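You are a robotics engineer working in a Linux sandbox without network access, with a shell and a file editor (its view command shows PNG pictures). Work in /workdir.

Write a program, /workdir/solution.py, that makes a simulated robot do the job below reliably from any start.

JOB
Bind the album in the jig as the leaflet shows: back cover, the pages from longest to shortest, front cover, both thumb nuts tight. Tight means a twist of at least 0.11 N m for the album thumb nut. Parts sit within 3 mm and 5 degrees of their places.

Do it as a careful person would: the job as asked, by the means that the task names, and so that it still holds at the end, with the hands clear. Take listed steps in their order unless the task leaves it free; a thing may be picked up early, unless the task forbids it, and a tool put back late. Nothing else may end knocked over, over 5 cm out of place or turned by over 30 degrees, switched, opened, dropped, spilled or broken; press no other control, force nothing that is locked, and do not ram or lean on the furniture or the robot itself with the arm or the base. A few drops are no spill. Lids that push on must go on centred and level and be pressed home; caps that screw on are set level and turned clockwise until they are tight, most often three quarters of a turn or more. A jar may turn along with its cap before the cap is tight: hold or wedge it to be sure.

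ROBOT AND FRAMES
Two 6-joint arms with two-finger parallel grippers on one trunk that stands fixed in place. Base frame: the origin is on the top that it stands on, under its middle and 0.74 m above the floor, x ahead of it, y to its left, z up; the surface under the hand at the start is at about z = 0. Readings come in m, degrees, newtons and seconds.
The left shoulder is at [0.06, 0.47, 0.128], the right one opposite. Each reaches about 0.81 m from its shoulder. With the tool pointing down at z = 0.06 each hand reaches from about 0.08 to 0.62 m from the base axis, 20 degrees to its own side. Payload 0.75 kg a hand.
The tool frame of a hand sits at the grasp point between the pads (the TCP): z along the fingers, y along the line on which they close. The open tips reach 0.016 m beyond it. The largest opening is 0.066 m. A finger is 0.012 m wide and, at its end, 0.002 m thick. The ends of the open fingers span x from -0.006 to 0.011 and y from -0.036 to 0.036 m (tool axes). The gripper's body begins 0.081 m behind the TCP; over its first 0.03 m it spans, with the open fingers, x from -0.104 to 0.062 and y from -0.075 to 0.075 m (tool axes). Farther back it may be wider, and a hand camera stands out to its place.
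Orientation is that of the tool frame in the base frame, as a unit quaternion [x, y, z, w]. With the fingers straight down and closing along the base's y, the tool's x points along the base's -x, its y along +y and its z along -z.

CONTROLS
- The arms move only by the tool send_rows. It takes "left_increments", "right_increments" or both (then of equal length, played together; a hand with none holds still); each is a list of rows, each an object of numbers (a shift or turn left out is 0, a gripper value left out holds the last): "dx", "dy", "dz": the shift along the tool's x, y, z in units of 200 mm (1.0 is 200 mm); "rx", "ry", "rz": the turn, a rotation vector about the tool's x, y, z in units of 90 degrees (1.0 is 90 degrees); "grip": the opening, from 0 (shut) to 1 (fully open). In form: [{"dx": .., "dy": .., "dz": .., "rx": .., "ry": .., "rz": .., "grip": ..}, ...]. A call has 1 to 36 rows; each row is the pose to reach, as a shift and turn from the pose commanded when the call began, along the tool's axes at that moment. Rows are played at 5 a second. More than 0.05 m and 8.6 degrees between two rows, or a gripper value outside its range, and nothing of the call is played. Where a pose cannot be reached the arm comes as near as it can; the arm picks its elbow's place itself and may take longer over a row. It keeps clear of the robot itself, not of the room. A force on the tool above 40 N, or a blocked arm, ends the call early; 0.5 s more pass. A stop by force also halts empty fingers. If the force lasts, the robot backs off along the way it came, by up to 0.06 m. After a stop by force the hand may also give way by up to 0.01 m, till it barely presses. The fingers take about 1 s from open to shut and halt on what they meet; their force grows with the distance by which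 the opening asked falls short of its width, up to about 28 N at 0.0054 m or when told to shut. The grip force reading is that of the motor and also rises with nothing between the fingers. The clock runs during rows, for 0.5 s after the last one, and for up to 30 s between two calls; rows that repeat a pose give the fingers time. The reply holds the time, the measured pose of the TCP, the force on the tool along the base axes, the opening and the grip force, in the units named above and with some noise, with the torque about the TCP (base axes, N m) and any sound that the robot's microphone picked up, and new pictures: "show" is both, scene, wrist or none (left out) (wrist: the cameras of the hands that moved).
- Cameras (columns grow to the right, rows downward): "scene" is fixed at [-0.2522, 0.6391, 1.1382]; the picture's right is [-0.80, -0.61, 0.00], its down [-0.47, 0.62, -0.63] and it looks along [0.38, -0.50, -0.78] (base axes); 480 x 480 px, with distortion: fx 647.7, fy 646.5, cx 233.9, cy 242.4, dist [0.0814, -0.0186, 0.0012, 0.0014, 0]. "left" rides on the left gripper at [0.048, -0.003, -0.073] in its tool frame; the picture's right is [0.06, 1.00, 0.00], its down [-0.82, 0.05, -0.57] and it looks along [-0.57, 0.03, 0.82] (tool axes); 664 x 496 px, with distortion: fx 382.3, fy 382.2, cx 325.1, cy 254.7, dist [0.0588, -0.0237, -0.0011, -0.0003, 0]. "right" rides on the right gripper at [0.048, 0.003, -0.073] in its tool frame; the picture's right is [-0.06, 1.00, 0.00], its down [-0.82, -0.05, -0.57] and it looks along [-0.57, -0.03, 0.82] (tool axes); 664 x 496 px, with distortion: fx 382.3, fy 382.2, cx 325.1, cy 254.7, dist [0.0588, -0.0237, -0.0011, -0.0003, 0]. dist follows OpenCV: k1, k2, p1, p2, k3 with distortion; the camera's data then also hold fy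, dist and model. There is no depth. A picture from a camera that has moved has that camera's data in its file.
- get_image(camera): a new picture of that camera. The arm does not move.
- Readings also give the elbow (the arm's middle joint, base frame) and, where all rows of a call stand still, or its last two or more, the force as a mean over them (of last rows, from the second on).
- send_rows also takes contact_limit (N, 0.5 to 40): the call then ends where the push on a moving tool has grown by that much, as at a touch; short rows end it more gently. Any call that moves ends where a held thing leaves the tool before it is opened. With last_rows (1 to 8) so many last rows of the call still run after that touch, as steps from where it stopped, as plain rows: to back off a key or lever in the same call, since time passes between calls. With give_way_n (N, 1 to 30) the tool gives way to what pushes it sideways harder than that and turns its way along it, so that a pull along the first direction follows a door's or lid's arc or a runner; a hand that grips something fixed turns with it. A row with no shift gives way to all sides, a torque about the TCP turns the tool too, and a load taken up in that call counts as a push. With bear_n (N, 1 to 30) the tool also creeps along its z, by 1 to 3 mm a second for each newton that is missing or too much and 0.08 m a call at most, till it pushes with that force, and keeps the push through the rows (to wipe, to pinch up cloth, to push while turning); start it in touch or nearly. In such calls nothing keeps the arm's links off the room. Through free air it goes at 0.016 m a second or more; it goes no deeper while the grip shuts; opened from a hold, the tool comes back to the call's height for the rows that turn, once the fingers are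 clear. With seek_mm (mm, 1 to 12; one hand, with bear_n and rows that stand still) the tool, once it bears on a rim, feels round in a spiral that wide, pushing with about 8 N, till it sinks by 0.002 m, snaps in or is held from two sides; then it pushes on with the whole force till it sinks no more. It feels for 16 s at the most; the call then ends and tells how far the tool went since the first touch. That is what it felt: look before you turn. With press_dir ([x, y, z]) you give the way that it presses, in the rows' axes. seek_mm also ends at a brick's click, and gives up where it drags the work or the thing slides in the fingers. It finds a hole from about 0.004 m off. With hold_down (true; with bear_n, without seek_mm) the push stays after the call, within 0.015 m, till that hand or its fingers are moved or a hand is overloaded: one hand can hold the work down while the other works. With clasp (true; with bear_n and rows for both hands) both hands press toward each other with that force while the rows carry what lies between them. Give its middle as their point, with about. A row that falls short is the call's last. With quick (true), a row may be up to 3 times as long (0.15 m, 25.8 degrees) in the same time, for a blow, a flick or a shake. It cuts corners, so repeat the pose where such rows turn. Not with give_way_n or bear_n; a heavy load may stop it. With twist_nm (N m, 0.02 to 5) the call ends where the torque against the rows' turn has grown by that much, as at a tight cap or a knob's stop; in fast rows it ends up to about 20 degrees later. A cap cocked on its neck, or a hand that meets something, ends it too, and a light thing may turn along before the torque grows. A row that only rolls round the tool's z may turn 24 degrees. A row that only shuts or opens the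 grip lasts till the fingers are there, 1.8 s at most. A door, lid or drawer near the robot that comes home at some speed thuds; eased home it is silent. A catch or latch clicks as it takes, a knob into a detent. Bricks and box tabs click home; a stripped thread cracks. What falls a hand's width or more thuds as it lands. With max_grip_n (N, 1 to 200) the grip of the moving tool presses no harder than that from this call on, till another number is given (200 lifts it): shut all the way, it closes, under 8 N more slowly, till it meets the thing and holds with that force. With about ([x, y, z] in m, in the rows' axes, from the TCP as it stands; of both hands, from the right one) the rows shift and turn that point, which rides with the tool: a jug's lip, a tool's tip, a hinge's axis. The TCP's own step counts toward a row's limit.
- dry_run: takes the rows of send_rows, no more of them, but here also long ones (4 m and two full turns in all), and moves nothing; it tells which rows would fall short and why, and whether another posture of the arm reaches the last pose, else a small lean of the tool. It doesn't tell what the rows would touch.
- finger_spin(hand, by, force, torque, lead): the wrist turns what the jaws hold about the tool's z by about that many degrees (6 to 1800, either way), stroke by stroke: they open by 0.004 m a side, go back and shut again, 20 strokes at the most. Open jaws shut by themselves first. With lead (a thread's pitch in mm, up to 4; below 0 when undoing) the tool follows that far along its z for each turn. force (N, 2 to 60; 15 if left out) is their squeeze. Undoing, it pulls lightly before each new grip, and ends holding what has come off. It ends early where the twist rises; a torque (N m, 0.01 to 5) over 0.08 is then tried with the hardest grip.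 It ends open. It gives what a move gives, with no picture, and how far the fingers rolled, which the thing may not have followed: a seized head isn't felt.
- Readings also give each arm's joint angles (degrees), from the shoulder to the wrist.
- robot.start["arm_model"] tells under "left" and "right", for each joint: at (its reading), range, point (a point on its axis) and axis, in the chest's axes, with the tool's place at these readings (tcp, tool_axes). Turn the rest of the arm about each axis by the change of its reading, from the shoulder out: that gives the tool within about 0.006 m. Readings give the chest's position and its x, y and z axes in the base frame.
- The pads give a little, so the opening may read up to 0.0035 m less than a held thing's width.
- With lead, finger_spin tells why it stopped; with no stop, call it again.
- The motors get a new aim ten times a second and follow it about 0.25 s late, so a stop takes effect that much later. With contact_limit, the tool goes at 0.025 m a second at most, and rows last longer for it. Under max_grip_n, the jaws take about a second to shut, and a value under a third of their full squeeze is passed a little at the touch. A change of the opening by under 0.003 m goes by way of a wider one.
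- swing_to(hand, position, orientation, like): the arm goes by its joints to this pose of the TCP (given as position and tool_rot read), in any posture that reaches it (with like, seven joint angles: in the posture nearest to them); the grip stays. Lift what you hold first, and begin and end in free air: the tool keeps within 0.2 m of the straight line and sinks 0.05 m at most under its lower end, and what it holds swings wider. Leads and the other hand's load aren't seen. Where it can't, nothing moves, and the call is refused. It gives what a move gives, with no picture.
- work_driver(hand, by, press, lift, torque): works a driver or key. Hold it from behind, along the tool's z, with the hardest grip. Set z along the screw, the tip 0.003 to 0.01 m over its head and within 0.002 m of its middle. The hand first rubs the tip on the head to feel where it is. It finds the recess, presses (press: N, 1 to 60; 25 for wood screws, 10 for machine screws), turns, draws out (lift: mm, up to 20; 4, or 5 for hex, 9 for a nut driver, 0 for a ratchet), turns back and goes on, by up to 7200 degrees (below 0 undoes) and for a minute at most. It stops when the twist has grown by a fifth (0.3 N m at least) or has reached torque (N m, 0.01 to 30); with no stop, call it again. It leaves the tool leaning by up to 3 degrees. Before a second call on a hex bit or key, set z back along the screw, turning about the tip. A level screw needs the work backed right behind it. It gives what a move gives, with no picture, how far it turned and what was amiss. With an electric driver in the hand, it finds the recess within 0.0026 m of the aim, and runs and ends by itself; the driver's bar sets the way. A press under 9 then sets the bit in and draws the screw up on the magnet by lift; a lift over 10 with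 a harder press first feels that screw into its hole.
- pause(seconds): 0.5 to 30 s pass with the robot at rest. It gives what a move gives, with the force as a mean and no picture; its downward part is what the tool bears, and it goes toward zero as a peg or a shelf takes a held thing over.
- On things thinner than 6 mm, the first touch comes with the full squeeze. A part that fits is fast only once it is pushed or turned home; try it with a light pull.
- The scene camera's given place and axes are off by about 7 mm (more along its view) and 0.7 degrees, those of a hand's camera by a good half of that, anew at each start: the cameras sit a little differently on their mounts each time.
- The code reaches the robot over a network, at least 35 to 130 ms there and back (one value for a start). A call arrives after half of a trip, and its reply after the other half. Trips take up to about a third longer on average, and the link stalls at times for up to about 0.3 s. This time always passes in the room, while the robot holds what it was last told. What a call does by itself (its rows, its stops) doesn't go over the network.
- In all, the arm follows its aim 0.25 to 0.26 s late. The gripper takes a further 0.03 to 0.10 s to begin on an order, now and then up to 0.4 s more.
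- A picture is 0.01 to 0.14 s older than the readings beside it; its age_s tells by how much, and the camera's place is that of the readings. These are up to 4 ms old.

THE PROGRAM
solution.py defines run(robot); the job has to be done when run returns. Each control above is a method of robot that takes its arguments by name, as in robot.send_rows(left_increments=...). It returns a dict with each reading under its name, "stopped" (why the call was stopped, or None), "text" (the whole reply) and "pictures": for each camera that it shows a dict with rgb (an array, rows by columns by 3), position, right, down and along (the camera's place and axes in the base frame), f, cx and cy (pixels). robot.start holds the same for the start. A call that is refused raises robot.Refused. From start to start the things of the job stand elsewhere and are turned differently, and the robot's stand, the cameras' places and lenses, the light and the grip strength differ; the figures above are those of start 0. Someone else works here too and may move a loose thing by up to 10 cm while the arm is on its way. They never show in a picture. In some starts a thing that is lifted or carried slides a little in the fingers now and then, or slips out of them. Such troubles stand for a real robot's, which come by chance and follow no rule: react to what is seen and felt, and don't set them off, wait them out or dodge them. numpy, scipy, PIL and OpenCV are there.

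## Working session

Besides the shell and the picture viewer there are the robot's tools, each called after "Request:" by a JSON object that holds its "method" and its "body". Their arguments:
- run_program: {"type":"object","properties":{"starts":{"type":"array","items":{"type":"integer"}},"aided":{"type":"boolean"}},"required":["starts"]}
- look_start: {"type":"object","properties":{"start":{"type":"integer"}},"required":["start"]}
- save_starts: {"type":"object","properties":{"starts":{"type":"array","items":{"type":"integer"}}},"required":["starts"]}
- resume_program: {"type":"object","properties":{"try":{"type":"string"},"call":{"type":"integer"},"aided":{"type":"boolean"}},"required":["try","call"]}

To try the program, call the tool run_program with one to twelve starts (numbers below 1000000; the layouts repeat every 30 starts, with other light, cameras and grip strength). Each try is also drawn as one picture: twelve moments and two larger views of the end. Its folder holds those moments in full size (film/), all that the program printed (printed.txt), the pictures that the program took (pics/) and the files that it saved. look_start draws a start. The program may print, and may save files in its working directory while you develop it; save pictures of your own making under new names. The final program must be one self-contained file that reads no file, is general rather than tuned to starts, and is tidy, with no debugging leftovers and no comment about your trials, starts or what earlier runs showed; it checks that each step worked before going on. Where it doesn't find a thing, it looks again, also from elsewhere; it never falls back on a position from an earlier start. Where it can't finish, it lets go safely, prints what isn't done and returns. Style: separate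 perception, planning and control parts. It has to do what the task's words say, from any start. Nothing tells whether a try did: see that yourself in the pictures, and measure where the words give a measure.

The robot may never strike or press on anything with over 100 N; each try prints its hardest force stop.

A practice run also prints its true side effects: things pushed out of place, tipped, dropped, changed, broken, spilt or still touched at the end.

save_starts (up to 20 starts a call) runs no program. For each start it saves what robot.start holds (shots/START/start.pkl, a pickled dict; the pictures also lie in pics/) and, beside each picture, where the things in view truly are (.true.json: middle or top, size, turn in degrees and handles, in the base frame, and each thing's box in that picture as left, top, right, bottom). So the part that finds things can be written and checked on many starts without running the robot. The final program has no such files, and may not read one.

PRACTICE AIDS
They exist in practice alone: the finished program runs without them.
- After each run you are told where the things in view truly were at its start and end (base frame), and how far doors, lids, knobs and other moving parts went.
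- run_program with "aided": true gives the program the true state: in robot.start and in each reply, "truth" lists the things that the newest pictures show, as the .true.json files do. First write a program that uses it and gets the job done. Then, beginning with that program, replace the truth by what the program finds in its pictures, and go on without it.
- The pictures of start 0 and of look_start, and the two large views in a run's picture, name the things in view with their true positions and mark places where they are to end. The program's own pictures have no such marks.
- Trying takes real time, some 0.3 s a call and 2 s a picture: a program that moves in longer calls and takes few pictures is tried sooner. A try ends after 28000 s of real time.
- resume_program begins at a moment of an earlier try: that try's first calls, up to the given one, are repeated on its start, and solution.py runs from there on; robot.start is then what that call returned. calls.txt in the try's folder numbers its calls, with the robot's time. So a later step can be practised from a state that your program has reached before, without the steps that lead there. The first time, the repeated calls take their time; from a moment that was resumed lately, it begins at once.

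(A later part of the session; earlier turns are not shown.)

Request:
{"method": "run_program", "body": {"starts": [121,122,123,124,125,126,127,128,129,130,131,132]}}

```text
start 121: the program ran to its end; ended at 1057 s after 781 calls; force stops 0; side effects: none; picture: runs/045_start121/film.png
truly, at the start (base frame, m): binding jig middle [0.285, -0.08, 0.013], turned -90.0 degrees; album back cover middle [0.314, 0.1, 0.034], turned 2.0 degrees; album page middle [0.323, -0.42, 0.018], turned -10.0 degrees; album page middle [0.349, -0.271, 0.018], turned -10.0 degrees; album page middle [0.307, 0.328, 0.018], turned 2.0 degrees; album page middle [0.31, -0.495, 0.018], turned -10.0 degrees; album page middle [0.336, -0.345, 0.018], turned -10.0 degrees; album page middle [0.311, 0.176, 0.018], turned 2.0 degrees; album front cover middle [0.309, 0.252, 0.018], turned 2.0 degrees; album thumb nut middle [0.191, 0.135, 0.013], turned -88.0 degrees; album thumb nut middle [0.223, -0.287, 0.013], turned -100.0 degrees; second album board middle [0.305, -0.379, 0.008], turned -100.0 degrees; first album board middle [0.285, 0.213, 0.008], turned -88.0 degrees; album leaflet middle [0.569, -0.062, 0.133], turned -92.0 degrees
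truly, at the end (base frame, m): binding jig middle [0.285, -0.08, 0.013], turned -90.0 degrees; album back cover middle [0.284, -0.08, 0.04], turned -90.0 degrees; album page middle [0.285, -0.075, 0.028], turned -90.0 degrees; album page middle [0.285, -0.07, 0.031], turned -90.0 degrees; album page middle [0.285, -0.066, 0.034], turned -90.0 degrees; album page middle [0.284, -0.061, 0.037], turned -90.0 degrees; album page middle [0.284, -0.055, 0.04], turned -90.0 degrees; album page middle [0.284, -0.05, 0.043], turned -90.0 degrees; album front cover middle [0.284, -0.045, 0.046], turned -90.0 degrees; album thumb nut middle [0.303, -0.016, 0.055], turned -103.0 degrees; album thumb nut middle [0.303, -0.076, 0.055], turned -104.0 degrees; second album board middle [0.305, -0.379, 0.008], turned -100.0 degrees; first album board middle [0.285, 0.213, 0.008], turned -88.0 degrees
the back cover is caught; lifting it again
the first thumb nut is not seen where it was

start 122: the program ran to its end; ended at 1002 s after 738 calls; force stops 0; side effects: none; picture: runs/045_start122/film.png
truly, at the start (base frame, m): binding jig middle [0.335, 0.07, 0.013], turned -90.0 degrees; album back cover middle [0.355, 0.242, 0.034], turned -3.0 degrees; album page middle [0.376, -0.266, 0.018], turned -4.0 degrees; album page middle [0.385, -0.115, 0.018], turned -4.0 degrees; album page middle [0.368, 0.47, 0.018], turned -3.0 degrees; album page middle [0.371, -0.342, 0.018], turned -4.0 degrees; album page middle [0.38, -0.19, 0.018], turned -4.0 degrees; album page middle [0.359, 0.318, 0.018], turned -3.0 degrees; album front cover middle [0.364, 0.394, 0.018], turned -3.0 degrees; album thumb nut middle [0.235, 0.287, 0.013], turned -93.0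 degrees; album thumb nut middle [0.261, -0.145, 0.013], turned -94.0 degrees; second album board middle [0.353, -0.227, 0.008], turned -94.0 degrees; first album board middle [0.336, 0.358, 0.008], turned -93.0 degrees; album leaflet middle [0.627, 0.057, 0.133], turned -92.0 degrees
truly, at the end (base frame, m): binding jig middle [0.335, 0.07, 0.013], turned -90.0 degrees; album back cover middle [0.335, 0.07, 0.04], turned -90.0 degrees; album page middle [0.336, 0.074, 0.028], turned -89.0 degrees; album page middle [0.335, 0.08, 0.031], turned -91.0 degrees; album page middle [0.336, 0.085, 0.034], turned -90.0 degrees; album page middle [0.335, 0.089, 0.037], turned -90.0 degrees; album page middle [0.335, 0.095, 0.04], turned -90.0 degrees; album page middle [0.336, 0.1, 0.043], turned -90.0 degrees; album front cover middle [0.336, 0.105, 0.046], turned -90.0 degrees; album thumb nut middle [0.355, 0.134, 0.055], turned -135.0 degrees; album thumb nut middle [0.354, 0.074, 0.055], turned -113.0 degrees; first album board middle [0.336, 0.358, 0.008], turned -93.0 degrees; second album board middle [0.353, -0.227, 0.008], turned -94.0 degrees

start 123: the program ran to its end; ended at 937 s after 695 calls; force stops 0; side effects: none; picture: runs/045_start123/film.png
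truly, at the start (base frame, m): binding jig middle [0.266, 0.134, 0.013], turned 0.0 degrees; album back cover middle [0.329, 0.249, 0.034], turned 0.0 degrees; album page middle [0.315, -0.241, 0.018], turned -3.0 degrees; album page middle [0.323, -0.089, 0.018], turned -3.0 degrees; album page middle [0.327, 0.477, 0.018], turned 0.0 degrees; album page middle [0.311, -0.317, 0.018], turned -3.0 degrees; album page middle [0.319, -0.165, 0.018], turned -3.0 degrees; album page middle [0.328, 0.325, 0.018], turned 0.0 degrees; album front cover middle [0.328, 0.401, 0.018], turned 0.0 degrees; album thumb nut middle [0.206, 0.287, 0.013], turned -90.0 degrees; album thumb nut middle [0.199, -0.121, 0.013], turned -93.0 degrees; second album board middle [0.292, -0.202, 0.008], turned -93.0 degrees; album leaflet middle [0.581, 0.08, 0.133], turned -89.0 degrees; first album board middle [0.303, 0.363, 0.008], turned -90.0 degrees
truly, at the end (base frame, m): binding jig middle [0.266, 0.134, 0.013], turned 0.0 degrees; album back cover middle [0.267, 0.134, 0.04], turned -1.0 degrees; album page middle [0.263, 0.134, 0.028], turned 0.0 degrees; album page middle [0.257, 0.134, 0.031], turned -1.0 degrees; album page middle [0.254, 0.134, 0.034], turned 0.0 degrees; album page middle [0.248, 0.134, 0.037], turned -1.0 degrees; album page middle [0.242, 0.134, 0.04], turned 0.0 degrees; album page middle [0.237, 0.134, 0.043], turned 0.0 degrees; album front cover middle [0.232, 0.134, 0.046], turned 0.0 degrees; album thumb nut middle [0.263, 0.153, 0.055], turned -125.0 degrees; album thumb nut middle [0.203, 0.153, 0.055], turned -107.0 degrees; first album board middle [0.303, 0.363, 0.008], turned -90.0 degrees; second album board middle [0.292, -0.202, 0.008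], turned -93.0 degrees

start 124: the program ran to its end; ended at 769 s after 502 calls; force stops 0; side effects: none; picture: runs/045_start124/film.png
truly, at the start (base frame, m): binding jig middle [0.235, 0.02, 0.013], turned -90.0 degrees; album back cover middle [0.303, 0.198, 0.034], turned 9.0 degrees; album page middle [0.287, -0.319, 0.018], turned 5.0 degrees; album page middle [0.275, -0.168, 0.018], turned 5.0 degrees; album page middle [0.269, 0.424, 0.018], turned 9.0 degrees; album page middle [0.293, -0.395, 0.018], turned 5.0 degrees; album page middle [0.281, -0.244, 0.018], turned 5.0 degrees; album page middle [0.292, 0.273, 0.018], turned 9.0 degrees; album front cover middle [0.28, 0.348, 0.018], turned 9.0 degrees; album thumb nut middle [0.156, -0.215, 0.013], turned -85.0 degrees; album leaflet middle [0.533, 0.038, 0.133], turned -89.0 degrees; first album board middle [0.261, 0.307, 0.008], turned -81.0 degrees; second album board middle [0.259, -0.283, 0.008], turned -85.0 degrees
truly, at the end (base frame, m): binding jig middle [0.235, 0.02, 0.013], turned -90.0 degrees; album back cover middle [0.236, 0.019, 0.04], turned -90.0 degrees; album page middle [0.235, 0.023, 0.028], turned -89.0 degrees; album page middle [0.236, 0.027, 0.031], turned -89.0 degrees; album page middle [0.236, 0.033, 0.034], turned -90.0 degrees; album page middle [0.235, 0.038, 0.037], turned -90.0 degrees; album page middle [0.236, 0.043, 0.04], turned -90.0 degrees; album page middle [0.236, 0.049, 0.043], turned -90.0 degrees; album front cover middle [0.236, 0.053, 0.046], turned -90.0 degrees; album thumb nut middle [0.148, -0.214, 0.016], turned -94.0 degrees; second album board middle [0.259, -0.283, 0.008], turned -85.0 degrees;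 first album board middle [0.261, 0.307, 0.008], turned -81.0 degrees; brass letter holder middle [0.205, 0.54, -0.217], turned -90.0 degrees; album leaflet middle [0.533, 0.038, 0.133], turned -89.0 degrees
the left arm stopped: stopped in row 4 (left hand): the held thing left the tool; the commanded pose is now the measured one
the back cover is caught; lifting it again
the first thumb nut is not seen in the fingers
the first thumb nut lies another way than it seemed
the first thumb nut is not seen where it was
the first thumb nut lies another way than it seemed
the first thumb nut lies another way than it seemed
the first thumb nut lies another way than it seemed
the first thumb nut lies another way than it seemed
the first thumb nut is not seen where it was
^^^^^^^^^^^^^^^^^^^^^^^^^^^^^^^^^^^^^^^^^^^^^^^^^^^^^^^^^
  File "solution.py", line 1323, in send
    reply = self.read(self.robot.send_rows(**{self.side + "_increments": rows}, **options))
                      ~~~~~~~~~~~~~~~~~~~~^^^^^^^^^^^^^^^^^^^^^^^^^^^^^^^^^^^^^^^^^^^^^^^^
  File "solution.py", line 1919, in g
    if _D["t"] - s.start["t"] > _LIMITS[0] or _D["troubles"] > _LIMITS[1]: raise RuntimeError("practice budget used up")
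                                                                           ^^^^^^^^^^^^^^^^^^^^^^^^^^^^^^^^^^^^^^^^^^^^^
RuntimeError: practice budget used up

start 125: the program ran to its end; ended at 971 s after 715 calls; force stops 0; side effects: none; picture: runs/045_start125/film.png
truly, at the start (base frame, m): binding jig middle [0.285, -0.03, 0.013], turned -90.0 degrees; album back cover middle [0.339, 0.148, 0.034], turned 5.0 degrees; album page middle [0.306, -0.366, 0.018], turned -12.0 degrees; album page middle [0.338, -0.217, 0.018], turned -12.0 degrees; album page middle [0.32, 0.375, 0.018], turned 5.0 degrees; album page middle [0.291, -0.44, 0.018], turned -12.0 degrees; album page middle [0.322, -0.291, 0.018], turned -12.0 degrees; album page middle [0.333, 0.224, 0.018], turned 5.0 degrees; album front cover middle [0.326, 0.299, 0.018], turned 5.0 degrees; album thumb nut middle [0.214, 0.175, 0.013], turned -85.0 degrees; album thumb nut middle [0.21, -0.229, 0.013], turned -102.0 degrees; first album board middle [0.304, 0.259, 0.008], turned -85.0 degrees; album leaflet middle [0.583, -0.024, 0.133], turned -90.0 degrees; second album board middle [0.29, -0.323, 0.008], turned -102.0 degrees
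truly, at the end (base frame, m): binding jig middle [0.285, -0.03, 0.013], turned -90.0 degrees; album back cover middle [0.286, -0.029, 0.04], turned -90.0 degrees; album page middle [0.286, -0.025, 0.028], turned -90.0 degrees; album page middle [0.286, -0.02, 0.031], turned -90.0 degrees; album page middle [0.286, -0.016, 0.034], turned -89.0 degrees; album page middle [0.286, -0.01, 0.037], turned -90.0 degrees; album page middle [0.286, -0.005, 0.04], turned -90.0 degrees; album page middle [0.286, 0.001, 0.043], turned -90.0 degrees; album front cover middle [0.286, 0.006, 0.046], turned -91.0 degrees; album thumb nut middle [0.305, 0.035, 0.055], turned -107.0 degrees; album thumb nut middle [0.305, -0.025, 0.055], turned -114.0 degrees; second album board middle [0.29, -0.323, 0.008], turned -102.0 degrees; first album board middle [0.304, 0.259, 0.008], turned -85.0 degrees

start 126: the program ran to its end; ended at 1010 s after 726 calls; force stops 0; side effects: none; picture: runs/045_start126/film.png
truly, at the start (base frame, m): binding jig middle [0.285, -0.08, 0.013], turned -90.0 degrees; album back cover middle [0.343, 0.091, 0.034], turned -1.0 degrees; album page middle [0.335, -0.394, 0.018], turned 5.0 degrees; album page middle [0.321, -0.242, 0.018], turned 5.0 degrees; album page middle [0.349, 0.319, 0.018], turned -1.0 degrees; album page middle [0.342, -0.469, 0.018], turned 5.0 degrees; album page middle [0.328, -0.318, 0.018], turned 5.0 degrees; album page middle [0.345, 0.167, 0.018], turned -1.0 degrees; album front cover middle [0.347, 0.243, 0.018], turned -1.0 degrees; album thumb nut middle [0.222, 0.132, 0.013], turned -91.0 degrees; album thumb nut middle [0.203, -0.292, 0.013], turned -85.0 degrees; second album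 board middle [0.307, -0.358, 0.008], turned -85.0 degrees; first album board middle [0.321, 0.205, 0.008], turned -91.0 degrees; album leaflet middle [0.566, -0.081, 0.133], turned -90.0 degrees
truly, at the end (base frame, m): binding jig middle [0.285, -0.08, 0.013], turned -90.0 degrees; album back cover middle [0.285, -0.08, 0.04], turned -90.0 degrees; album page middle [0.285, -0.077, 0.028], turned -90.0 degrees; album page middle [0.286, -0.072, 0.031], turned -90.0 degrees; album page middle [0.286, -0.067, 0.034], turned -90.0 degrees; album page middle [0.286, -0.062, 0.037], turned -90.0 degrees; album page middle [0.285, -0.057, 0.04], turned -91.0 degrees; album page middle [0.286, -0.052, 0.043], turned -90.0 degrees; album front cover middle [0.286, -0.047, 0.046], turned -90.0 degrees; album thumb nut middle [0.304, -0.016, 0.055], turned -118.0 degrees; album thumb nut middle [0.304, -0.076, 0.055], turned -105.0 degrees; second album board middle [0.307, -0.358, 0.008], turned -85.0 degrees; first album board middle [0.321, 0.205, 0.008], turned -91.0 degrees

start 127: the program ran to its end; ended at 940 s after 709 calls; force stops 0; side effects: none; picture: runs/045_start127/film.png
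truly, at the start (base frame, m): binding jig middle [0.235, 0.02, 0.013], turned -90.0 degrees; album back cover middle [0.28, 0.194, 0.034], turned 4.0 degrees; album page middle [0.264, -0.294, 0.018], turned 4.0 degrees; album page middle [0.253, -0.142, 0.018], turned 4.0 degrees; album page middle [0.265, 0.422, 0.018], turned 4.0 degrees; album page middle [0.269, -0.37, 0.018], turned 4.0 degrees; album page middle [0.259, -0.218, 0.018], turned 4.0 degrees; album page middle [0.275, 0.27, 0.018], turned 4.0 degrees; album front cover middle [0.27, 0.346, 0.018], turned 4.0 degrees; album thumb nut middle [0.144, 0.241, 0.013], turned 171.0 degrees; album thumb nut middle [0.136, -0.206, 0.013], turned 169.0 degrees; first album board middle [0.248, 0.306, 0.008], turned -86.0 degrees; second album board middle [0.236, -0.258, 0.008], turned -86.0 degrees; album leaflet middle [0.536, 0.006, 0.133], turned -89.0 degrees
truly, at the end (base frame, m): binding jig middle [0.235, 0.02, 0.013], turned -90.0 degrees; album back cover middle [0.235, 0.02, 0.04], turned -90.0 degrees; album page middle [0.236, 0.024, 0.028], turned -91.0 degrees; album page middle [0.234, 0.028, 0.031], turned -90.0 degrees; album page middle [0.235, 0.033, 0.034], turned -90.0 degrees; album page middle [0.235, 0.038, 0.037], turned -90.0 degrees; album page middle [0.235, 0.043, 0.04], turned -90.0 degrees; album page middle [0.235, 0.049, 0.043], turned -90.0 degrees; album front cover middle [0.235, 0.054, 0.046], turned -91.0 degrees; album thumb nut middle [0.255, 0.083, 0.055], turned 145.0 degrees; album thumb nut middle [0.254, 0.023, 0.055], turned 140.0 degrees; first album board middle [0.248, 0.306, 0.008], turned -86.0 degrees; second album board middle [0.236, -0.258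, 0.008], turned -86.0 degrees
the left arm stopped: stopped in row 2 (left hand): the held thing left the tool; the commanded pose is now the measured one

start 128: the program ran to its end; ended at 1064 s after 768 calls; force stops 0; side effects: none; picture: runs/045_start128/film.png
truly, at the start (base frame, m): binding jig middle [0.335, -0.03, 0.013], turned -90.0 degrees; album back cover middle [0.358, 0.13, 0.034], turned -1.0 degrees; album page middle [0.388, -0.375, 0.018], turned -2.0 degrees; album page middle [0.392, -0.223, 0.018], turned -2.0 degrees; album page middle [0.362, 0.358, 0.018], turned -1.0 degrees; album page middle [0.386, -0.451, 0.018], turned -2.0 degrees; album page middle [0.39, -0.299, 0.018], turned -2.0 degrees; album page middle [0.359, 0.206, 0.018], turned -1.0 degrees; album front cover middle [0.361, 0.282, 0.018], turned -1.0 degrees; album thumb nut middle [0.236, 0.17, 0.013], turned -91.0 degrees; album thumb nut middle [0.277, -0.24, 0.013], turned 67.0 degrees; first album board middle [0.335, 0.244, 0.008], turned -91.0 degrees; second album board middle [0.364, -0.336, 0.008], turned -92.0 degrees; album leaflet middle [0.625, -0.03, 0.133], turned -90.0 degrees
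truly, at the end (base frame, m): binding jig middle [0.335, -0.03, 0.013], turned -90.0 degrees; album back cover middle [0.335, -0.029, 0.04], turned -90.0 degrees; album page middle [0.336, -0.026, 0.028], turned -90.0 degrees; album page middle [0.335, -0.02, 0.031], turned -90.0 degrees; album page middle [0.335, -0.016, 0.034], turned -90.0 degrees; album page middle [0.335, -0.011, 0.037], turned -90.0 degrees; album page middle [0.335, -0.006, 0.04], turned -90.0 degrees; album page middle [0.336, 0.0, 0.043], turned -90.0 degrees; album front cover middle [0.335, 0.005, 0.046], turned -90.0 degrees; album thumb nut middle [0.355, 0.034, 0.055], turned -110.0 degrees; album thumb nut middle [0.354, -0.026, 0.055], turned 60.0 degrees; second album board middle [0.364, -0.336, 0.008], turned -92.0 degrees; first album board middle [0.335, 0.244, 0.008], turned -91.0 degrees
the left arm stopped: stopped in row 1 (left hand): the held thing left the tool; the commanded pose is now the measured one

start 129: the program ran to its end; ended at 1075 s after 782 calls; force stops 0; side effects: none; picture: runs/045_start129/film.png
truly, at the start (base frame, m): binding jig middle [0.304, -0.087, 0.013], turned -54.0 degrees; album back cover middle [0.345, 0.111, 0.034], turned 1.0 degrees; album page middle [0.328, -0.411, 0.018], turned -4.0 degrees; album page middle [0.337, -0.259, 0.018], turned -4.0 degrees; album page middle [0.339, 0.339, 0.018], turned 1.0 degrees; album page middle [0.323, -0.487, 0.018], turned -4.0 degrees; album page middle [0.332, -0.335, 0.018], turned -4.0 degrees; album page middle [0.343, 0.187, 0.018], turned 1.0 degrees; album front cover middle [0.341, 0.263, 0.018], turned 1.0 degrees; album thumb nut middle [0.227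, -0.298, 0.013], turned -48.0 degrees; first album board middle [0.317, 0.224, 0.008], turned -89.0 degrees; second album board middle [0.305, -0.371, 0.008], turned -94.0 degrees; album leaflet middle [0.585, -0.086, 0.133], turned -89.0 degrees
truly, at the end (base frame, m): binding jig middle [0.304, -0.087, 0.013], turned -54.0 degrees; album back cover middle [0.304, -0.086, 0.04], turned -54.0 degrees; album page middle [0.301, -0.084, 0.028], turned -54.0 degrees; album page middle [0.298, -0.08, 0.031], turned -54.0 degrees; album page middle [0.296, -0.075, 0.034], turned -54.0 degrees; album page middle [0.293, -0.071, 0.037], turned -54.0 degrees; album page middle [0.29, -0.066, 0.04], turned -54.0 degrees; album page middle [0.287, -0.064, 0.043], turned -54.0 degrees; album front cover middle [0.285, -0.059, 0.046], turned -54.0 degrees; album thumb nut middle [0.282, -0.023, 0.055], turned -125.0 degrees; album thumb nut middle [0.317, -0.072, 0.055], turned -68.0 degrees; second album board middle [0.305, -0.371, 0.008], turned -94.0 degrees; first album board middle [0.317, 0.224, 0.008], turned -89.0 degrees
the right arm stopped: stopped in row 1 (right hand): the held thing left the tool; the commanded pose is now the measured one

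start 130: the program ran to its end; ended at 1008 s after 733 calls; force stops 0; side effects: none; picture: runs/045_start130/film.png
truly, at the start (base frame, m): binding jig middle [0.271, -0.016, 0.013], turned -124.0 degrees; album back cover middle [0.349, 0.164, 0.034], turned 8.0 degrees; album page middle [0.341, -0.374, 0.018], turned -5.0 degrees; album page middle [0.354, -0.223, 0.018], turned -5.0 degrees; album page middle [0.317, 0.39, 0.018], turned 8.0 degrees; album page middle [0.335, -0.45, 0.018], turned -5.0 degrees; album page middle [0.348, -0.298, 0.018], turned -5.0 degrees; album page middle [0.339, 0.239, 0.018], turned 8.0 degrees; album front cover middle [0.328, 0.315, 0.018], turned 8.0 degrees; album thumb nut middle [0.229, -0.25, 0.013], turned -95.0 degrees; first album board middle [0.309, 0.273, 0.008], turned -82.0 degrees; second album board middle [0.32, -0.334, 0.008], turned -95.0 degrees; album leaflet middle [0.58, -0.036, 0.133], turned -92.0 degrees
truly, at the end (base frame, m): binding jig middle [0.271, -0.016, 0.013], turned -124.0 degrees; album back cover middle [0.271, -0.015, 0.04], turned -125.0 degrees; album page middle [0.273, -0.013, 0.028], turned -125.0 degrees; album page middle [0.276, -0.008, 0.031], turned -124.0 degrees; album page middle [0.279, -0.005, 0.034], turned -124.0 degrees; album page middle [0.282, 0.0, 0.037], turned -124.0 degrees; album page middle [0.285, 0.003, 0.04], turned -124.0 degrees; album page middle [0.288, 0.009, 0.043], turned -125.0 degrees; album front cover middle [0.291, 0.013, 0.046], turned -125.0 degrees; album thumb nut middle [0.323, 0.026, 0.055], turned -108.0 degrees; album thumb nut middle [0.289, -0.023, 0.055], turned -111.0 degrees; second album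 board middle [0.319, -0.334, 0.008], turned -95.0 degrees; first album board middle [0.309, 0.273, 0.008], turned -82.0 degrees

start 131: the program ran to its end; ended at 987 s after 723 calls; force stops 0; side effects: none; picture: runs/045_start131/film.png
truly, at the start (base frame, m): binding jig middle [0.354, -0.04, 0.013], turned 5.0 degrees; album back cover middle [0.386, 0.099, 0.034], turned -2.0 degrees; album page middle [0.383, -0.42, 0.018], turned -6.0 degrees; album page middle [0.399, -0.269, 0.018], turned -6.0 degrees; album page middle [0.396, 0.326, 0.018], turned -2.0 degrees; album page middle [0.375, -0.496, 0.018], turned -6.0 degrees; album page middle [0.391, -0.345, 0.018], turned -6.0 degrees; album page middle [0.389, 0.174, 0.018], turned -2.0 degrees; album front cover middle [0.392, 0.25, 0.018], turned -2.0 degrees; album thumb nut middle [0.266, 0.142, 0.013], turned -92.0 degrees; album thumb nut middle [0.274, -0.294, 0.013], turned -96.0 degrees; first album board middle [0.366, 0.213, 0.008], turned -92.0 degrees; album leaflet middle [0.627, -0.063, 0.133], turned -88.0 degrees; second album board middle [0.363, -0.38, 0.008], turned -96.0 degrees
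truly, at the end (base frame, m): binding jig middle [0.354, -0.04, 0.013], turned 5.0 degrees; album back cover middle [0.354, -0.04, 0.04], turned 5.0 degrees; album page middle [0.351, -0.041, 0.028], turned 5.0 degrees; album page middle [0.345, -0.041, 0.031], turned 5.0 degrees; album page middle [0.34, -0.042, 0.034], turned 5.0 degrees; album page middle [0.335, -0.042, 0.037], turned 5.0 degrees; album page middle [0.33, -0.042, 0.04], turned 6.0 degrees; album page middle [0.326, -0.042, 0.043], turned 5.0 degrees; album front cover middle [0.32, -0.043, 0.046], turned 5.0 degrees; album thumb nut middle [0.288, -0.027, 0.055], turned -131.0 degrees; album thumb nut middle [0.348, -0.022, 0.055], turned -103.0 degrees; second album board middle [0.363, -0.38, 0.008], turned -96.0 degrees; first album board middle [0.366, 0.213, 0.008], turned -92.0 degrees
the left arm stopped: stopped in row 5 (left hand): the held thing left the tool; the commanded pose is now the measured one

start 132: the program ran to its end; ended at 1024 s after 748 calls; force stops 0; side effects: none; picture: runs/045_start132/film.png
truly, at the start (base frame, m): binding jig middle [0.285, -0.03, 0.013], turned -90.0 degrees; album back cover middle [0.316, 0.16, 0.034], turned -8.0 degrees; album page middle [0.307, -0.358, 0.018], turned -4.0 degrees; album page middle [0.318, -0.207, 0.018], turned -4.0 degrees; album page middle [0.35, 0.385, 0.018], turned -8.0 degrees; album page middle [0.302, -0.434, 0.018], turned -4.0 degrees; album page middle [0.313, -0.282, 0.018], turned -4.0 degrees; album page middle [0.327, 0.235, 0.018], turned -8.0 degrees; album front cover middle [0.339, 0.31, 0.018], turned -8.0 degrees; album thumb nut middle [0.194, -0.236, 0.013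], turned -94.0 degrees; first album board middle [0.308, 0.276, 0.008], turned -98.0 degrees; second album board middle [0.285, -0.319, 0.008], turned -94.0 degrees; album leaflet middle [0.578, -0.051, 0.133], turned -88.0 degrees
truly, at the end (base frame, m): binding jig middle [0.285, -0.03, 0.013], turned -90.0 degrees; album back cover middle [0.285, -0.03, 0.04], turned -90.0 degrees; album page middle [0.285, -0.025, 0.028], turned -90.0 degrees; album page middle [0.285, -0.02, 0.031], turned -91.0 degrees; album page middle [0.286, -0.015, 0.034], turned -90.0 degrees; album page middle [0.285, -0.01, 0.037], turned -91.0 degrees; album page middle [0.285, -0.005, 0.04], turned -91.0 degrees; album page middle [0.285, 0.0, 0.043], turned -91.0 degrees; album front cover middle [0.286, 0.005, 0.046], turned -90.0 degrees; album thumb nut middle [0.305, 0.034, 0.055], turned 150.0 degrees; album thumb nut middle [0.304, -0.026, 0.055], turned -129.0 degrees; second album board middle [0.285, -0.319, 0.008], turned -94.0 degrees; first album board middle [0.308, 0.276, 0.008], turned -98.0 degrees
```

```bash
cd /workdir && awk '/STEP first thumb nut/{f=1} f' runs/045_start124/log.txt | grep -v "^\[.*\]     fit \(post\|back\|front\|jig\)" | grep -v "  move" | cut -c1-230 | head -150
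```

```text
[636.5 c439 p82] STEP first thumb nut
[647.1 c443 p83]   posts [-0.31 -0.57 -0.45 -0.51]
[647.1 c443 p83]   noticed [('front cover', array([247.44,  52.93,  44.69, -89.76,   0.  ]))] misfits [0.8]
[647.1 c443 p83]   album [247.43  52.94  44.46 -89.77   0.3 ]
[647.1 c443 p83] PICK first thumb nut right [ 168.97 -215.36    5.73   -6.07    0.02] grip [ -0.   0. -21.   0.   0.   0.] cost 0.1 lean 0
[651.7 c446 p84]     fit first thumb nut 0.95 96/37 d [ 0.14  0.21 -0.33 -0.23  0.1  -0.1 ] sd [0.2  0.27 0.47 0.72 0.79 3.  ]
[651.7 c446 p84]   noticed [] misfits [1.11]
[654.9 c449 p85]     fit first thumb nut 0.93 99/42 d [ 0.28  0.18 -0.24 -0.12  0.1   0.08] sd [0.15 0.25 0.32 0.58 0.6  2.99]
[654.9 c449 p85]   noticed [] misfits [0.93]
[657.0 c450 p85]   opening r 35 -> 0.0352 0.0
[659.1 c452 p85]   lowered, left -0.4
[663.5 c456 p85]   lowered, left 0.5
[664.8 c457 p85]   opening r 0 -> 0.021 27.7
[667.4 c460 p86] PRINT the first thumb nut is not seen in the fingers
[670.7 c462 p86]   opening r 35 -> 0.035 0.0
[674.2 c464 p86]   opening r 66 -> 0.0661 0.1
[676.8 c467 p87]   find first thumb nut pic 87 [ 161.11 -220.57   13.14  -86.23   86.19]
[681.0 c468 p87] PICK first thumb nut left [ 161.11 -220.57   13.14  -86.23   86.19] grip [  11.63   -0.    -16.15   76.07   -0.   -163.14] cost 4.5 lean 0
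[688.4 c471 p88] PRINT the first thumb nut lies another way than it seemed
[695.4 c472 p88] PICK first thumb nut right [ 154.36 -210.36   16.09  132.67   88.65] grip [  11.63   -0.    -16.15   76.07   -0.   -163.14] cost 4.0 lean 0
[705.7 c476 p89]     fit first thumb nut 0.46 43/38 d [-2.45  1.72 -6.4  -0.62 12.56 -0.02] sd [1.33 0.28 0.96 1.29 1.19 2.97]
[705.7 c476 p89]   noticed [] misfits []
[705.7 c476 p89] PRINT the first thumb nut is not seen where it was
[717.3 c480 p90]   find first thumb nut pic 90 [ 154.98 -220.79   16.76 -132.6    83.91]
[717.3 c480 p90] PICK first thumb nut right [ 154.98 -220.79   16.76 -132.6    83.91] grip [  9.91   0.   -18.38   0.   -55.     0.  ] cost 4.1 lean 0
[722.2 c483 p91] PRINT the first thumb nut lies another way than it seemed
[722.2 c483 p91] STEP first thumb nut
[726.9 c486 p92]   posts [-0.34 -0.55 -0.42 -0.54]
[726.9 c486 p92]   noticed [('front cover', array([247.05,  53.24,  44.69, -89.84,   0.  ]))] misfits [0.83]
[726.9 c486 p92]   album [247.04  53.23  44.44 -89.84   0.27]
[726.9 c486 p92] PICK first thumb nut right [ 158.72 -215.63    4.14   -0.25    0.  ] grip [ -0.   0. -21.   0.   0.   0.] cost 0.1 lean 0
[731.4 c489 p93] PRINT the first thumb nut lies another way than it seemed
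[731.4 c489 p93] PICK first thumb nut right [ 154.6  -220.66   16.76 -133.66   85.47] grip [  9.91   0.   -18.38   0.   -55.     0.  ] cost 4.1 lean 0
[737.5 c493 p94] PRINT the first thumb nut lies another way than it seemed
[737.5 c493 p94] PICK first thumb nut right [ 167.08 -213.39   18.01    2.49   86.39] grip [  11.63   -0.    -16.15   76.07   -0.   -163.14] cost 4.0 lean 0
[749.4 c497 p95] PRINT the first thumb nut lies another way than it seemed
[749.4 c497 p95] PICK first thumb nut right [ 164.71 -206.39   10.55  135.81   88.78] grip [  11.63   -0.    -16.15   76.07   -0.   -163.14] cost 4.0 lean 0
[768.8 c502 p96]   find first thumb nut pic 96 False
[768.8 c502 p96]     fit first thumb nut 0.32 25/40 d [-2.96 -3.12 -3.58  2.84  1.2  -0.07] sd [1.54 0.58 1.81 1.68 1.02 2.99]
[768.8 c502 p96]     fit first thumb nut 0.36 36/46 d [-2.91  4.37 -1.97 -0.08 -0.04 -0.  ] sd [1.26 1.08 0.97 0.87 0.96 1.  ]
[768.8 c502 p96]     fit first thumb nut 0.44 43/46 d [-3.68  4.62 -2.   -0.01 -0.2   0.  ] sd [1.26 1.12 1.   0.86 0.94 1.  ]
[768.8 c502 p96]     fit first thumb nut 0.39 40/48 d [ 3.9   4.27  0.02  0.03 -0.01  0.  ] sd [1.4  1.2  1.13 0.85 0.82 1.  ]
[768.8 c502 p96]     fit first thumb nut 0.50 50/48 d [ 1.57  3.27 -1.96  0.12 -0.22  0.  ] sd [1.25 1.07 0.95 0.85 0.74 1.  ]
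[768.8 c502 p96]     fit first thumb nut 0.50 47/44 d [-0.42  2.2  -1.07  9.58  1.4  -0.02] sd [1.1  0.84 1.22 1.13 0.99 1.  ]
[768.8 c502 p96]     fit first thumb nut 0.58 59/50 d [ 0.57  6.54  0.33 32.88  1.15 -0.01] sd [0.77 0.92 0.63 0.75 0.65 1.  ]
[768.8 c502 p96]     fit first thumb nut 0.55 48/48 d [  1.13  -2.95   1.01 -25.13   0.8   -0.01] sd [0.94 0.6  1.25 1.33 1.37 1.  ]
[768.8 c502 p96]     fit first thumb nut 0.56 54/40 d [-1.55  2.67 -1.01 23.26  2.91 -0.05] sd [0.97 0.85 1.48 1.16 1.22 1.  ]
[768.8 c502 p96]     fit first thumb nut 0.53 48/45 d [ 1.   -0.51 -0.93  6.98 -0.94  0.03] sd [1.16 1.01 1.36 1.81 1.34 1.  ]
[768.8 c502 p96]     fit first thumb nut 0.54 48/49 d [ 1.68  3.73  0.19 43.09 -1.36  0.05] sd [1.12 1.14 1.21 1.1  0.96 1.  ]
[768.8 c502 p96]     fit first thumb nut 0.57 53/46 d [  0.95  -4.28  -2.67 -21.4    0.64   0.01] sd [0.93 0.74 1.06 1.3  0.98 1.  ]
[768.8 c502 p96]     fit first thumb nut 0.59 55/38 d [ 1.7   2.65 -4.45 15.95  1.75  0.  ] sd [1.08 0.67 1.28 1.12 1.1  1.  ]
[768.8 c502 p96]   noticed [] misfits []
[768.8 c502 p96] PRINT the first thumb nut is not seen where it was
[768.8 c502 p96] Traceback (most recent call last):
  File "solution.py", line 1997, in run
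    try: _run(_Robot(robot))
         ~~~~^^^^^^^^^^^^^^^
  File "solution.py", line 1891, in run
    Binder(robot).bind()
    ~~~~~~~~~~~~~~~~~~^^
  File "solution.py", line 1883, in bind
    while self.to_do and self.persist(self.fasten if self.to_do[0].is_round else self.stack, self.to_do[0]):
                         ~~~~~~~~~~~~^^^^^^^^^^^^^^^^^^^^^^^^^^^^^^^^^^^^^^^^^^^^^^^^^^^^^^^^^^^^^^^^^^^^^^
  File "solution.py", line 1875, in persist
    action(*arguments)
    ~~~~~~^^^^^^^^^^^^
  File "solution.py", line 1743, in fasten
    self.locate(nut)
    ~~~~~~~~~~~^^^^^
  File "solution.py", line 1536, in locate
    arm.travel(tool)
    ~~~~~~~~~~^^^^^^
  File "solution.py", line 1440, in travel
    self.move(tool)
    ~~~~~~~~~^^^^^^
  File "solution.py", line 1910, in new
    r = old(self, *a, **k)
  File "solution.py", line 1389, in move
    self.drive(np.where(moving, goal + lead, self.aim), stride)
    ~~~~~~~~~~^^^^^^^^^^^^^^^^^^^^^^^^^^^^^^^^^^^^^^^^^^^^^^^^^
  File "solution.py", line 1354, in drive
    self.follow(path[first:first + 36])
    ~~~~~~~~~~~^^^^^^^^^^^^^^^^^^^^^^^^
  File "solution.py", line 1910, in new
    r = old(self, *a, **k)
  File "solution.py", line 1337, in follow
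    self.send([dict(zip(("dx", "dy", "dz", "rx", "ry", "rz"), map(float, row))) for row in rows], **options)
    ~~~~~~~~~^^^^^^^^^^^^^^^^^^^^^^^^^^^^^^^^^^^^^^^^^^^^^^^^^^^^^^^^^^^^^^^^^^^^^^^^^^^^^^^^^^^^^^^^^^^^^^^
  File "solution.py", line 1323, in send
    reply = self.read(self.robot.send_rows(**{self.side + "_increments": rows}, **options))
                      ~~~~~~~~~~~~~~~~~~~~^^^^^^^^^^^^^^^^^^^^^^^^^^^^^^^^^^^^^^^^^^^^^^^^
  File "solution.py", line 1919, in g
    if _D["t"] - s.start["t"] > _LIMITS[0] or _D["troubles"] > _LIMITS[1]: raise RuntimeError("practice budget used up")
                                                                           ^^^^^^^^^^^^^^^^^^^^^^^^^^^^^^^^^^^^^^^^^^^^^
RuntimeError: practice budget used up

[768.8 c502 p96] cal left [-0.39  0.34 -0.6   0.04 -1.56  3.09 -0.01 -0.26] [ 0.03 -0.73 -0.47 -0.45 -0.14 -0.43] [-0.52 -0.12 -0.03] mount [ 48.57  -0.06 -67.98] white [ -0.11  -0.01 199.33]
[768.8 c502 p96] cal right [ 0.77  0.31 -0.39 -1.87 -3.33 -0.74 -0.09 -0.16] [-0.03  0.73 -0.07 -0.37  0.14 -0.15] [ 0.11 -0.26 -0.01] mount [ 48.     0.57 -72.88] white [ -0.04   0.01 177.33]
[768.8 c502 p96] cpu 35.03395276
```

```bash
cd /workdir && cat src/45_scene.py
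```

```text
class Shot:
    """A picture, with the arm and the joint readings at which it was taken."""

    def __init__(self, model, q, view):
        self.model, self.q, self.view = model, q, view

    def camera(self):
        return self.model.camera(self.q)


class Scene:
    """What is known of the things. The album is known by its top: first the jig, then the sheet put in last."""

    def __init__(self):
        self.sheets = [make_sheet(number, *sheet) for number, sheet in enumerate(SHEETS)]
        self.nuts = [make_nut("first thumb nut"), make_nut("second thumb nut")]
        self.album = make_jig()
        self.things = [self.album] + self.sheets + self.nuts
        self.sightings = []
        self.held, self.held_at = None, None
        self.on_post = {}           # for each nut that sits on a post, the number of that post

    def placed(self, thing):
        """The other things that rest somewhere, with their poses."""
        return [(other, other.pose) for other in self.things if other is not thing and other.landmark]

    def around(self, shot, thing):
        """The other things and their poses in the camera's frame."""
        to_camera = inv(shot.camera())
        placed = [(other, to_camera @ at) for other, at in self.placed(thing)]
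        if self.held and self.held is not thing:
            placed.append((self.held, inv(shot.model.mount) @ self.held_at))
        return placed

    def candidates(self, shot, thing, floor, doubt):
        """The fits that a search of the picture for the jig or a sheet leads to, as (score, fit), the best first."""
        others, camera = self.around(shot, thing), shot.camera()
        fits = [(score, self.fit_either_way(camera, shot.view, thing, inv(camera) @ rough, doubt, others))
                for score, rough in search(shot.view, camera, thing, floor)]
        return sorted([(score + fit.share, fit) for score, fit in fits if fit], key=lambda pair: -pair[0])

    def fit_either_way(self, camera, view, thing, rough, doubt, others):
        """Fits a long thing this or the other way round; None unless it is plain how it lies."""
        def lies_as_before(at):
            play = spread(120, 20, 15, 40) if thing is self.album else spread(10, 20, 15, 8)
            return thing.pose is not None and (abs(unstep(inv(thing.pose) @ camera @ at)) < play).all()

        fits = [Fit(view, thing, rough @ turn("z", flip), doubt, others, (20, 12, 6, 3, 2))
                for flip in ((0, np.pi) if thing in self.sheets else (0,))]
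        if len(fits) == 2:
            shown = [(marks_shown(view, thing, fit.at) + lies_as_before(fit.at) / 3) * fit.share for fit in fits]
            fits = [fits[np.argmax(shown)]] if np.ptp(shown) > 0.2 else []
        return next((fit for fit in fits if fit.count > 60 and fit.share > 0.72), None)

    def first_sight(self, shots):
        """Finds the jig and the sheets while the arms' errors are still unknown, and so calibrates the arms."""
        landmarks = []
        for thing in [self.album] + self.sheets:
            floor = 0.0 if thing is self.album else RAIL_TOP
            found = [(score, shot, fit) for shot in shots
                     for score, fit in self.candidates(shot, thing, floor, spread(10, 20, 6, 6))[:1]]
            if not found:
                continue
            _, shot, fit = max(found, key=lambda entry: entry[0])
            landmark = Landmark(shot.camera() @ fit.at, floor)
            landmarks.append((thing, landmark))
            for _, shot, fit in found:
                if thing is self.album and (inv(landmark.pose) @ shot.camera() @ fit.at)[0, 0] < 0:
                    fit = Fit(shot.view, thing, fit.at @ turn("z", np.pi), spread(10, 20, 6, 6), reaches=(3, 2))
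                gap = inv(landmark.pose) @ shot.camera() @ fit.at
                if np.linalg.norm(gap[:2, 3]) < 90 * MM and gap[0, 0] > np.cos(25 * DEG):
                    self.sightings.append(Sighting(shot.model, shot.q, landmark, fit))
        if self.sightings:
            calibrate(self.sightings, 12)
            self.sightings = [s for s in self.sightings if s.misfit < 10]
            calibrate(self.sightings)
        for thing, landmark in landmarks:
            if any(s.landmark is landmark for s in self.sightings):
                thing.landmark = landmark

    def found_at(self, shot, thing, fit):
        """Gives the thing a new place, with a floor if it lies flat at the height of one."""
        at = shot.camera() @ fit.at
        floor = min((0.0, BOARD_TOP, RAIL_TOP), key=lambda height: abs(height - at[2, 3]))
        if thing is self.album:
            thing.landmark = Landmark(at, thing.seat)
        elif thing.is_round:
            thing.landmark = Landmark(at, at[2, 3] if lean_of(at) < 10 * DEG else None, 10 * MM)
        else:
            thing.landmark = Landmark(at, floor if abs(floor - at[2, 3]) < 2 * MM and lean_of(at) < 2 * DEG else None)
        self.sightings.append(Sighting(shot.model, shot.q, thing.landmark, fit))

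    def fits_for(self, shot, thing):
        """The fits that may show a thing, the likeliest first."""
        if thing.is_round:
            for _, rough in search_nuts(shot.view, shot.camera(), self.placed(thing)):
                yield self.may_be_nut(shot, thing, rough) and self.nut_near(shot, thing, rough)
            return
        tries = [(10 * MM, spread(8, 10, 6, 6)), (45 * MM, spread(8, 10, 8, 6))]
        for floor, doubt in [(thing.seat, spread(6, 2, 1, 6))] if thing is self.album else tries:
            yield from (fit for _, fit in self.candidates(shot, thing, floor, doubt))

    def find(self, shot, thing):
        """Searches the picture for a thing whose place is not known."""
        for fit in self.fits_for(shot, thing):
            if fit and -5 * MM < (shot.camera() @ fit.at)[2, 3] < 75 * MM:
                self.found_at(shot, thing, fit)
                calibrate(self.sightings, 2)
                return True
        return False

    def nut_near(self, shot, nut, upright):
        """The fit of a nut that lies about where it would stand in this pose, or None."""
        doubt = spread(5, 2, 5, 1) if lean_of(upright) > 3 * DEG else spread(5, 3, 1, 1)
        fit = fit_nut(shot.view, nut, inv(shot.camera()) @ upright, doubt, self.around(shot, nut))
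        return fit if fit and self.may_be_nut(shot, nut, shot.camera() @ fit.at) else None

    def may_be_nut(self, shot, nut, at):
        """Whether something round at this pose rests on what is under it, and is neither a print nor the other nut."""
        other, corners = self.nuts[1 - self.nuts.index(nut)], apply(at, nut.corners())
        (x, y, _), bottom = corners.mean(0), corners[:, 2].min()
        surface = surface_under(self.placed(nut), circle(x, y, 0, 6 * MM, 8)).max()
        beside = shot.view.project(apply(inv(shot.camera()), circle(x, y, bottom, 3 * NUT_RADIUS)))
        on_leaflet = not self.over_album(at) and np.mean(shot.view.labels_at(beside) == NUMBERS["cream"]) > 0.3
        if abs(bottom - surface) > 11 * MM or on_leaflet:
            return False
        if other is self.held:
            place = shot.model.tool(shot.q) @ self.held_at
        elif other.landmark or other in self.on_post:
            place = other.pose
        else:
            return True
        sight, other_sight = [(point - shot.camera())[:3, 3] for point in (at, place)]
        return np.linalg.norm(np.cross(unit(sight), other_sight)) > 1.5 * NUT_RADIUS

    def notice(self, shot, afresh=None):
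        """Checks every thing that should be in the picture, and returns those that were seen.

        The place of the thing given as afresh is taken from this picture alone."""
        camera, seen, gone = shot.camera(), [], []
        for thing, at in self.placed(None):
            doubt = spread(4, 2, 1, 3) if thing.landmark.floor is not None else spread(4, 4, 3, 3)
            fit = Fit(shot.view, thing, inv(camera) @ at, doubt, self.around(shot, thing))
            if fit.share > 0.65 and fit.count >= (45 if thing.is_round and is_upright(at) else 25):
                if thing is afresh:
                    self.found_at(shot, thing, fit)
                else:
                    self.sightings.append(Sighting(shot.model, shot.q, thing.landmark, fit))
                seen.append((thing, fit, self.sightings[-1]))
            elif fit.share < 0.4 and fit.in_view > (25 if thing.is_round else 60):
                gone.append(thing)
        if seen:
            calibrate(self.sightings)
        moved = [entry for entry in seen if entry[2].misfit > 8]
        for thing, fit, sighting in moved:
            self.sightings.remove(sighting)
            self.found_at(shot, thing, fit)
        if moved:
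            calibrate(self.sightings)
        for thing in gone:
            thing.lose()
        seen = [entry[0] for entry in seen] + [thing for thing in gone if self.find(shot, thing)]
        if self.album in seen and len(self.album.posts):
            self.measure_posts(shot)
        return seen

    def measure_posts(self, shot):
        """Corrects where the posts stand within the play of the top sheet's holes."""
        album, post = self.album, make_post()
        top = inv(shot.camera()) @ album.pose
        others = self.around(shot, album) + [(Thing(album.name, album.solids[:1]), top)]
        posts = album.posts.copy()
        for k, (x, y) in enumerate(posts):
            fit = Fit(shot.view, post, top @ shift(x, y, BED_TOP - album.seat), spread(0.8, 0.1, 0.1, 0.1), others,
                      (6, 3, 2))
            if fit.share > 0.7 and fit.count >= 11 and np.linalg.norm(fit.at[:3, 3]) < 200 * MM:
                posts[k] = (inv(top) @ fit.at)[:2, 3]
        self.set_posts(posts, 1.3 * MM)

    def set_posts(self, posts, play):
        middles = binding_points(self.album)
        off = posts - middles
        self.album.posts = middles + unit(off) * np.minimum(np.linalg.norm(off, axis=1, keepdims=True), play)

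    def post_tips(self):
        album = self.album
        return apply(album.pose, [(x, y, BED_TOP + POST_TOP - album.seat) for x, y in album.posts])

    def over_album(self, at):
        """Whether a thing at this pose lies on the album or leans on it."""
        if self.album.pose is None:
            return False
        point, corners = (inv(self.album.pose) @ at)[:2, 3], self.album.corners()[:, :2]
        outside = np.maximum(corners.min(0) - point, point - corners.max(0)).max()
        return outside < 30 * MM and at[2, 3] > RAIL_TOP + 3 * MM

    def post_under(self, nut):
        """The number of the post that a nut sits on, or None. So near a post, it can stand nowhere else."""
        if nut.landmark and is_upright(nut.pose):
            off = nut.pose[:3, 3] - self.post_tips()
            for number, (x, y, z) in enumerate(off):
                if np.hypot(x, y) < 5 * MM and z < 3 * MM:
                    return number
        return None

    def check_held(self, shot):
        """Measures how the held thing lies in the fingers; False if it is not seen there."""
        thing = self.held
        expected, others = inv(shot.model.mount) @ self.held_at, self.around(shot, thing)
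        fit = Fit(shot.view, thing, expected, spread(3, 2, 2, 2), others)
        if fit.share < 0.85:
            slid = Fit(shot.view, thing, expected, spread(8, 5, 8, 5), others, (45, 30, 20, 12, 6, 3, 2))
            fit = slid if slid.share > fit.share + 0.05 else fit
        if fit.share < 0.62 or fit.count < 25 or lean_of(inv(expected) @ fit.at) > 35 * DEG:
            return False
        self.held_at = shot.model.mount @ fit.at
        return True

    def check_attitude(self, shot, nut):
        """False if a close picture shows that a nut's axis points another way; the nut then gets its new pose."""
        middle = raised(nut.ground(), NUT_MIDDLE)[:3, 3]
        fit = self.nut_near(shot, nut, standing(self.placed(nut), middle))
        if not fit or (inv(nut.pose) @ shot.camera() @ fit.at)[2, 2] > np.cos(15 * DEG):
            return True
        self.found_at(shot, nut, fit)
        return False

    def check_at(self, shot, thing, at):
        """Looks for a thing that was let go at this pose."""
        fit = Fit(shot.view, thing, inv(shot.camera()) @ at, spread(3, 3, 2, 2), self.around(shot, thing),
                  (20, 12, 6, 3, 2))
        if fit.share > 0.72 and fit.count > (45 if thing.is_round else 60):
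            self.found_at(shot, thing, fit)
        return thing.landmark is not None

    def put_on_top(self, sheet, place):
        """Makes a sheet that is seen to be seated the album's top; place is where it was meant to lie."""
        old, at = self.album, level(*sheet.pose[:2, 3], sheet.seat, heading_of(sheet.pose))
        sheet.under = [solid.moved(shift(z=-sheet.seat) @ inv(flat(place)) @ flat(old.pose) @ shift(z=old.seat))
                       for solid in old.solids + old.under]
        sheet.landmark.floor = sheet.seat
        self.things.remove(old)
        self.album = sheet
        posts = apply(inv(at) @ place, np.c_[binding_points(sheet), [0, 0]])
        self.set_posts(posts[:, :2], 0.5 * MM if sheet.holes else 0)
        calibrate(self.sightings, 2)
```

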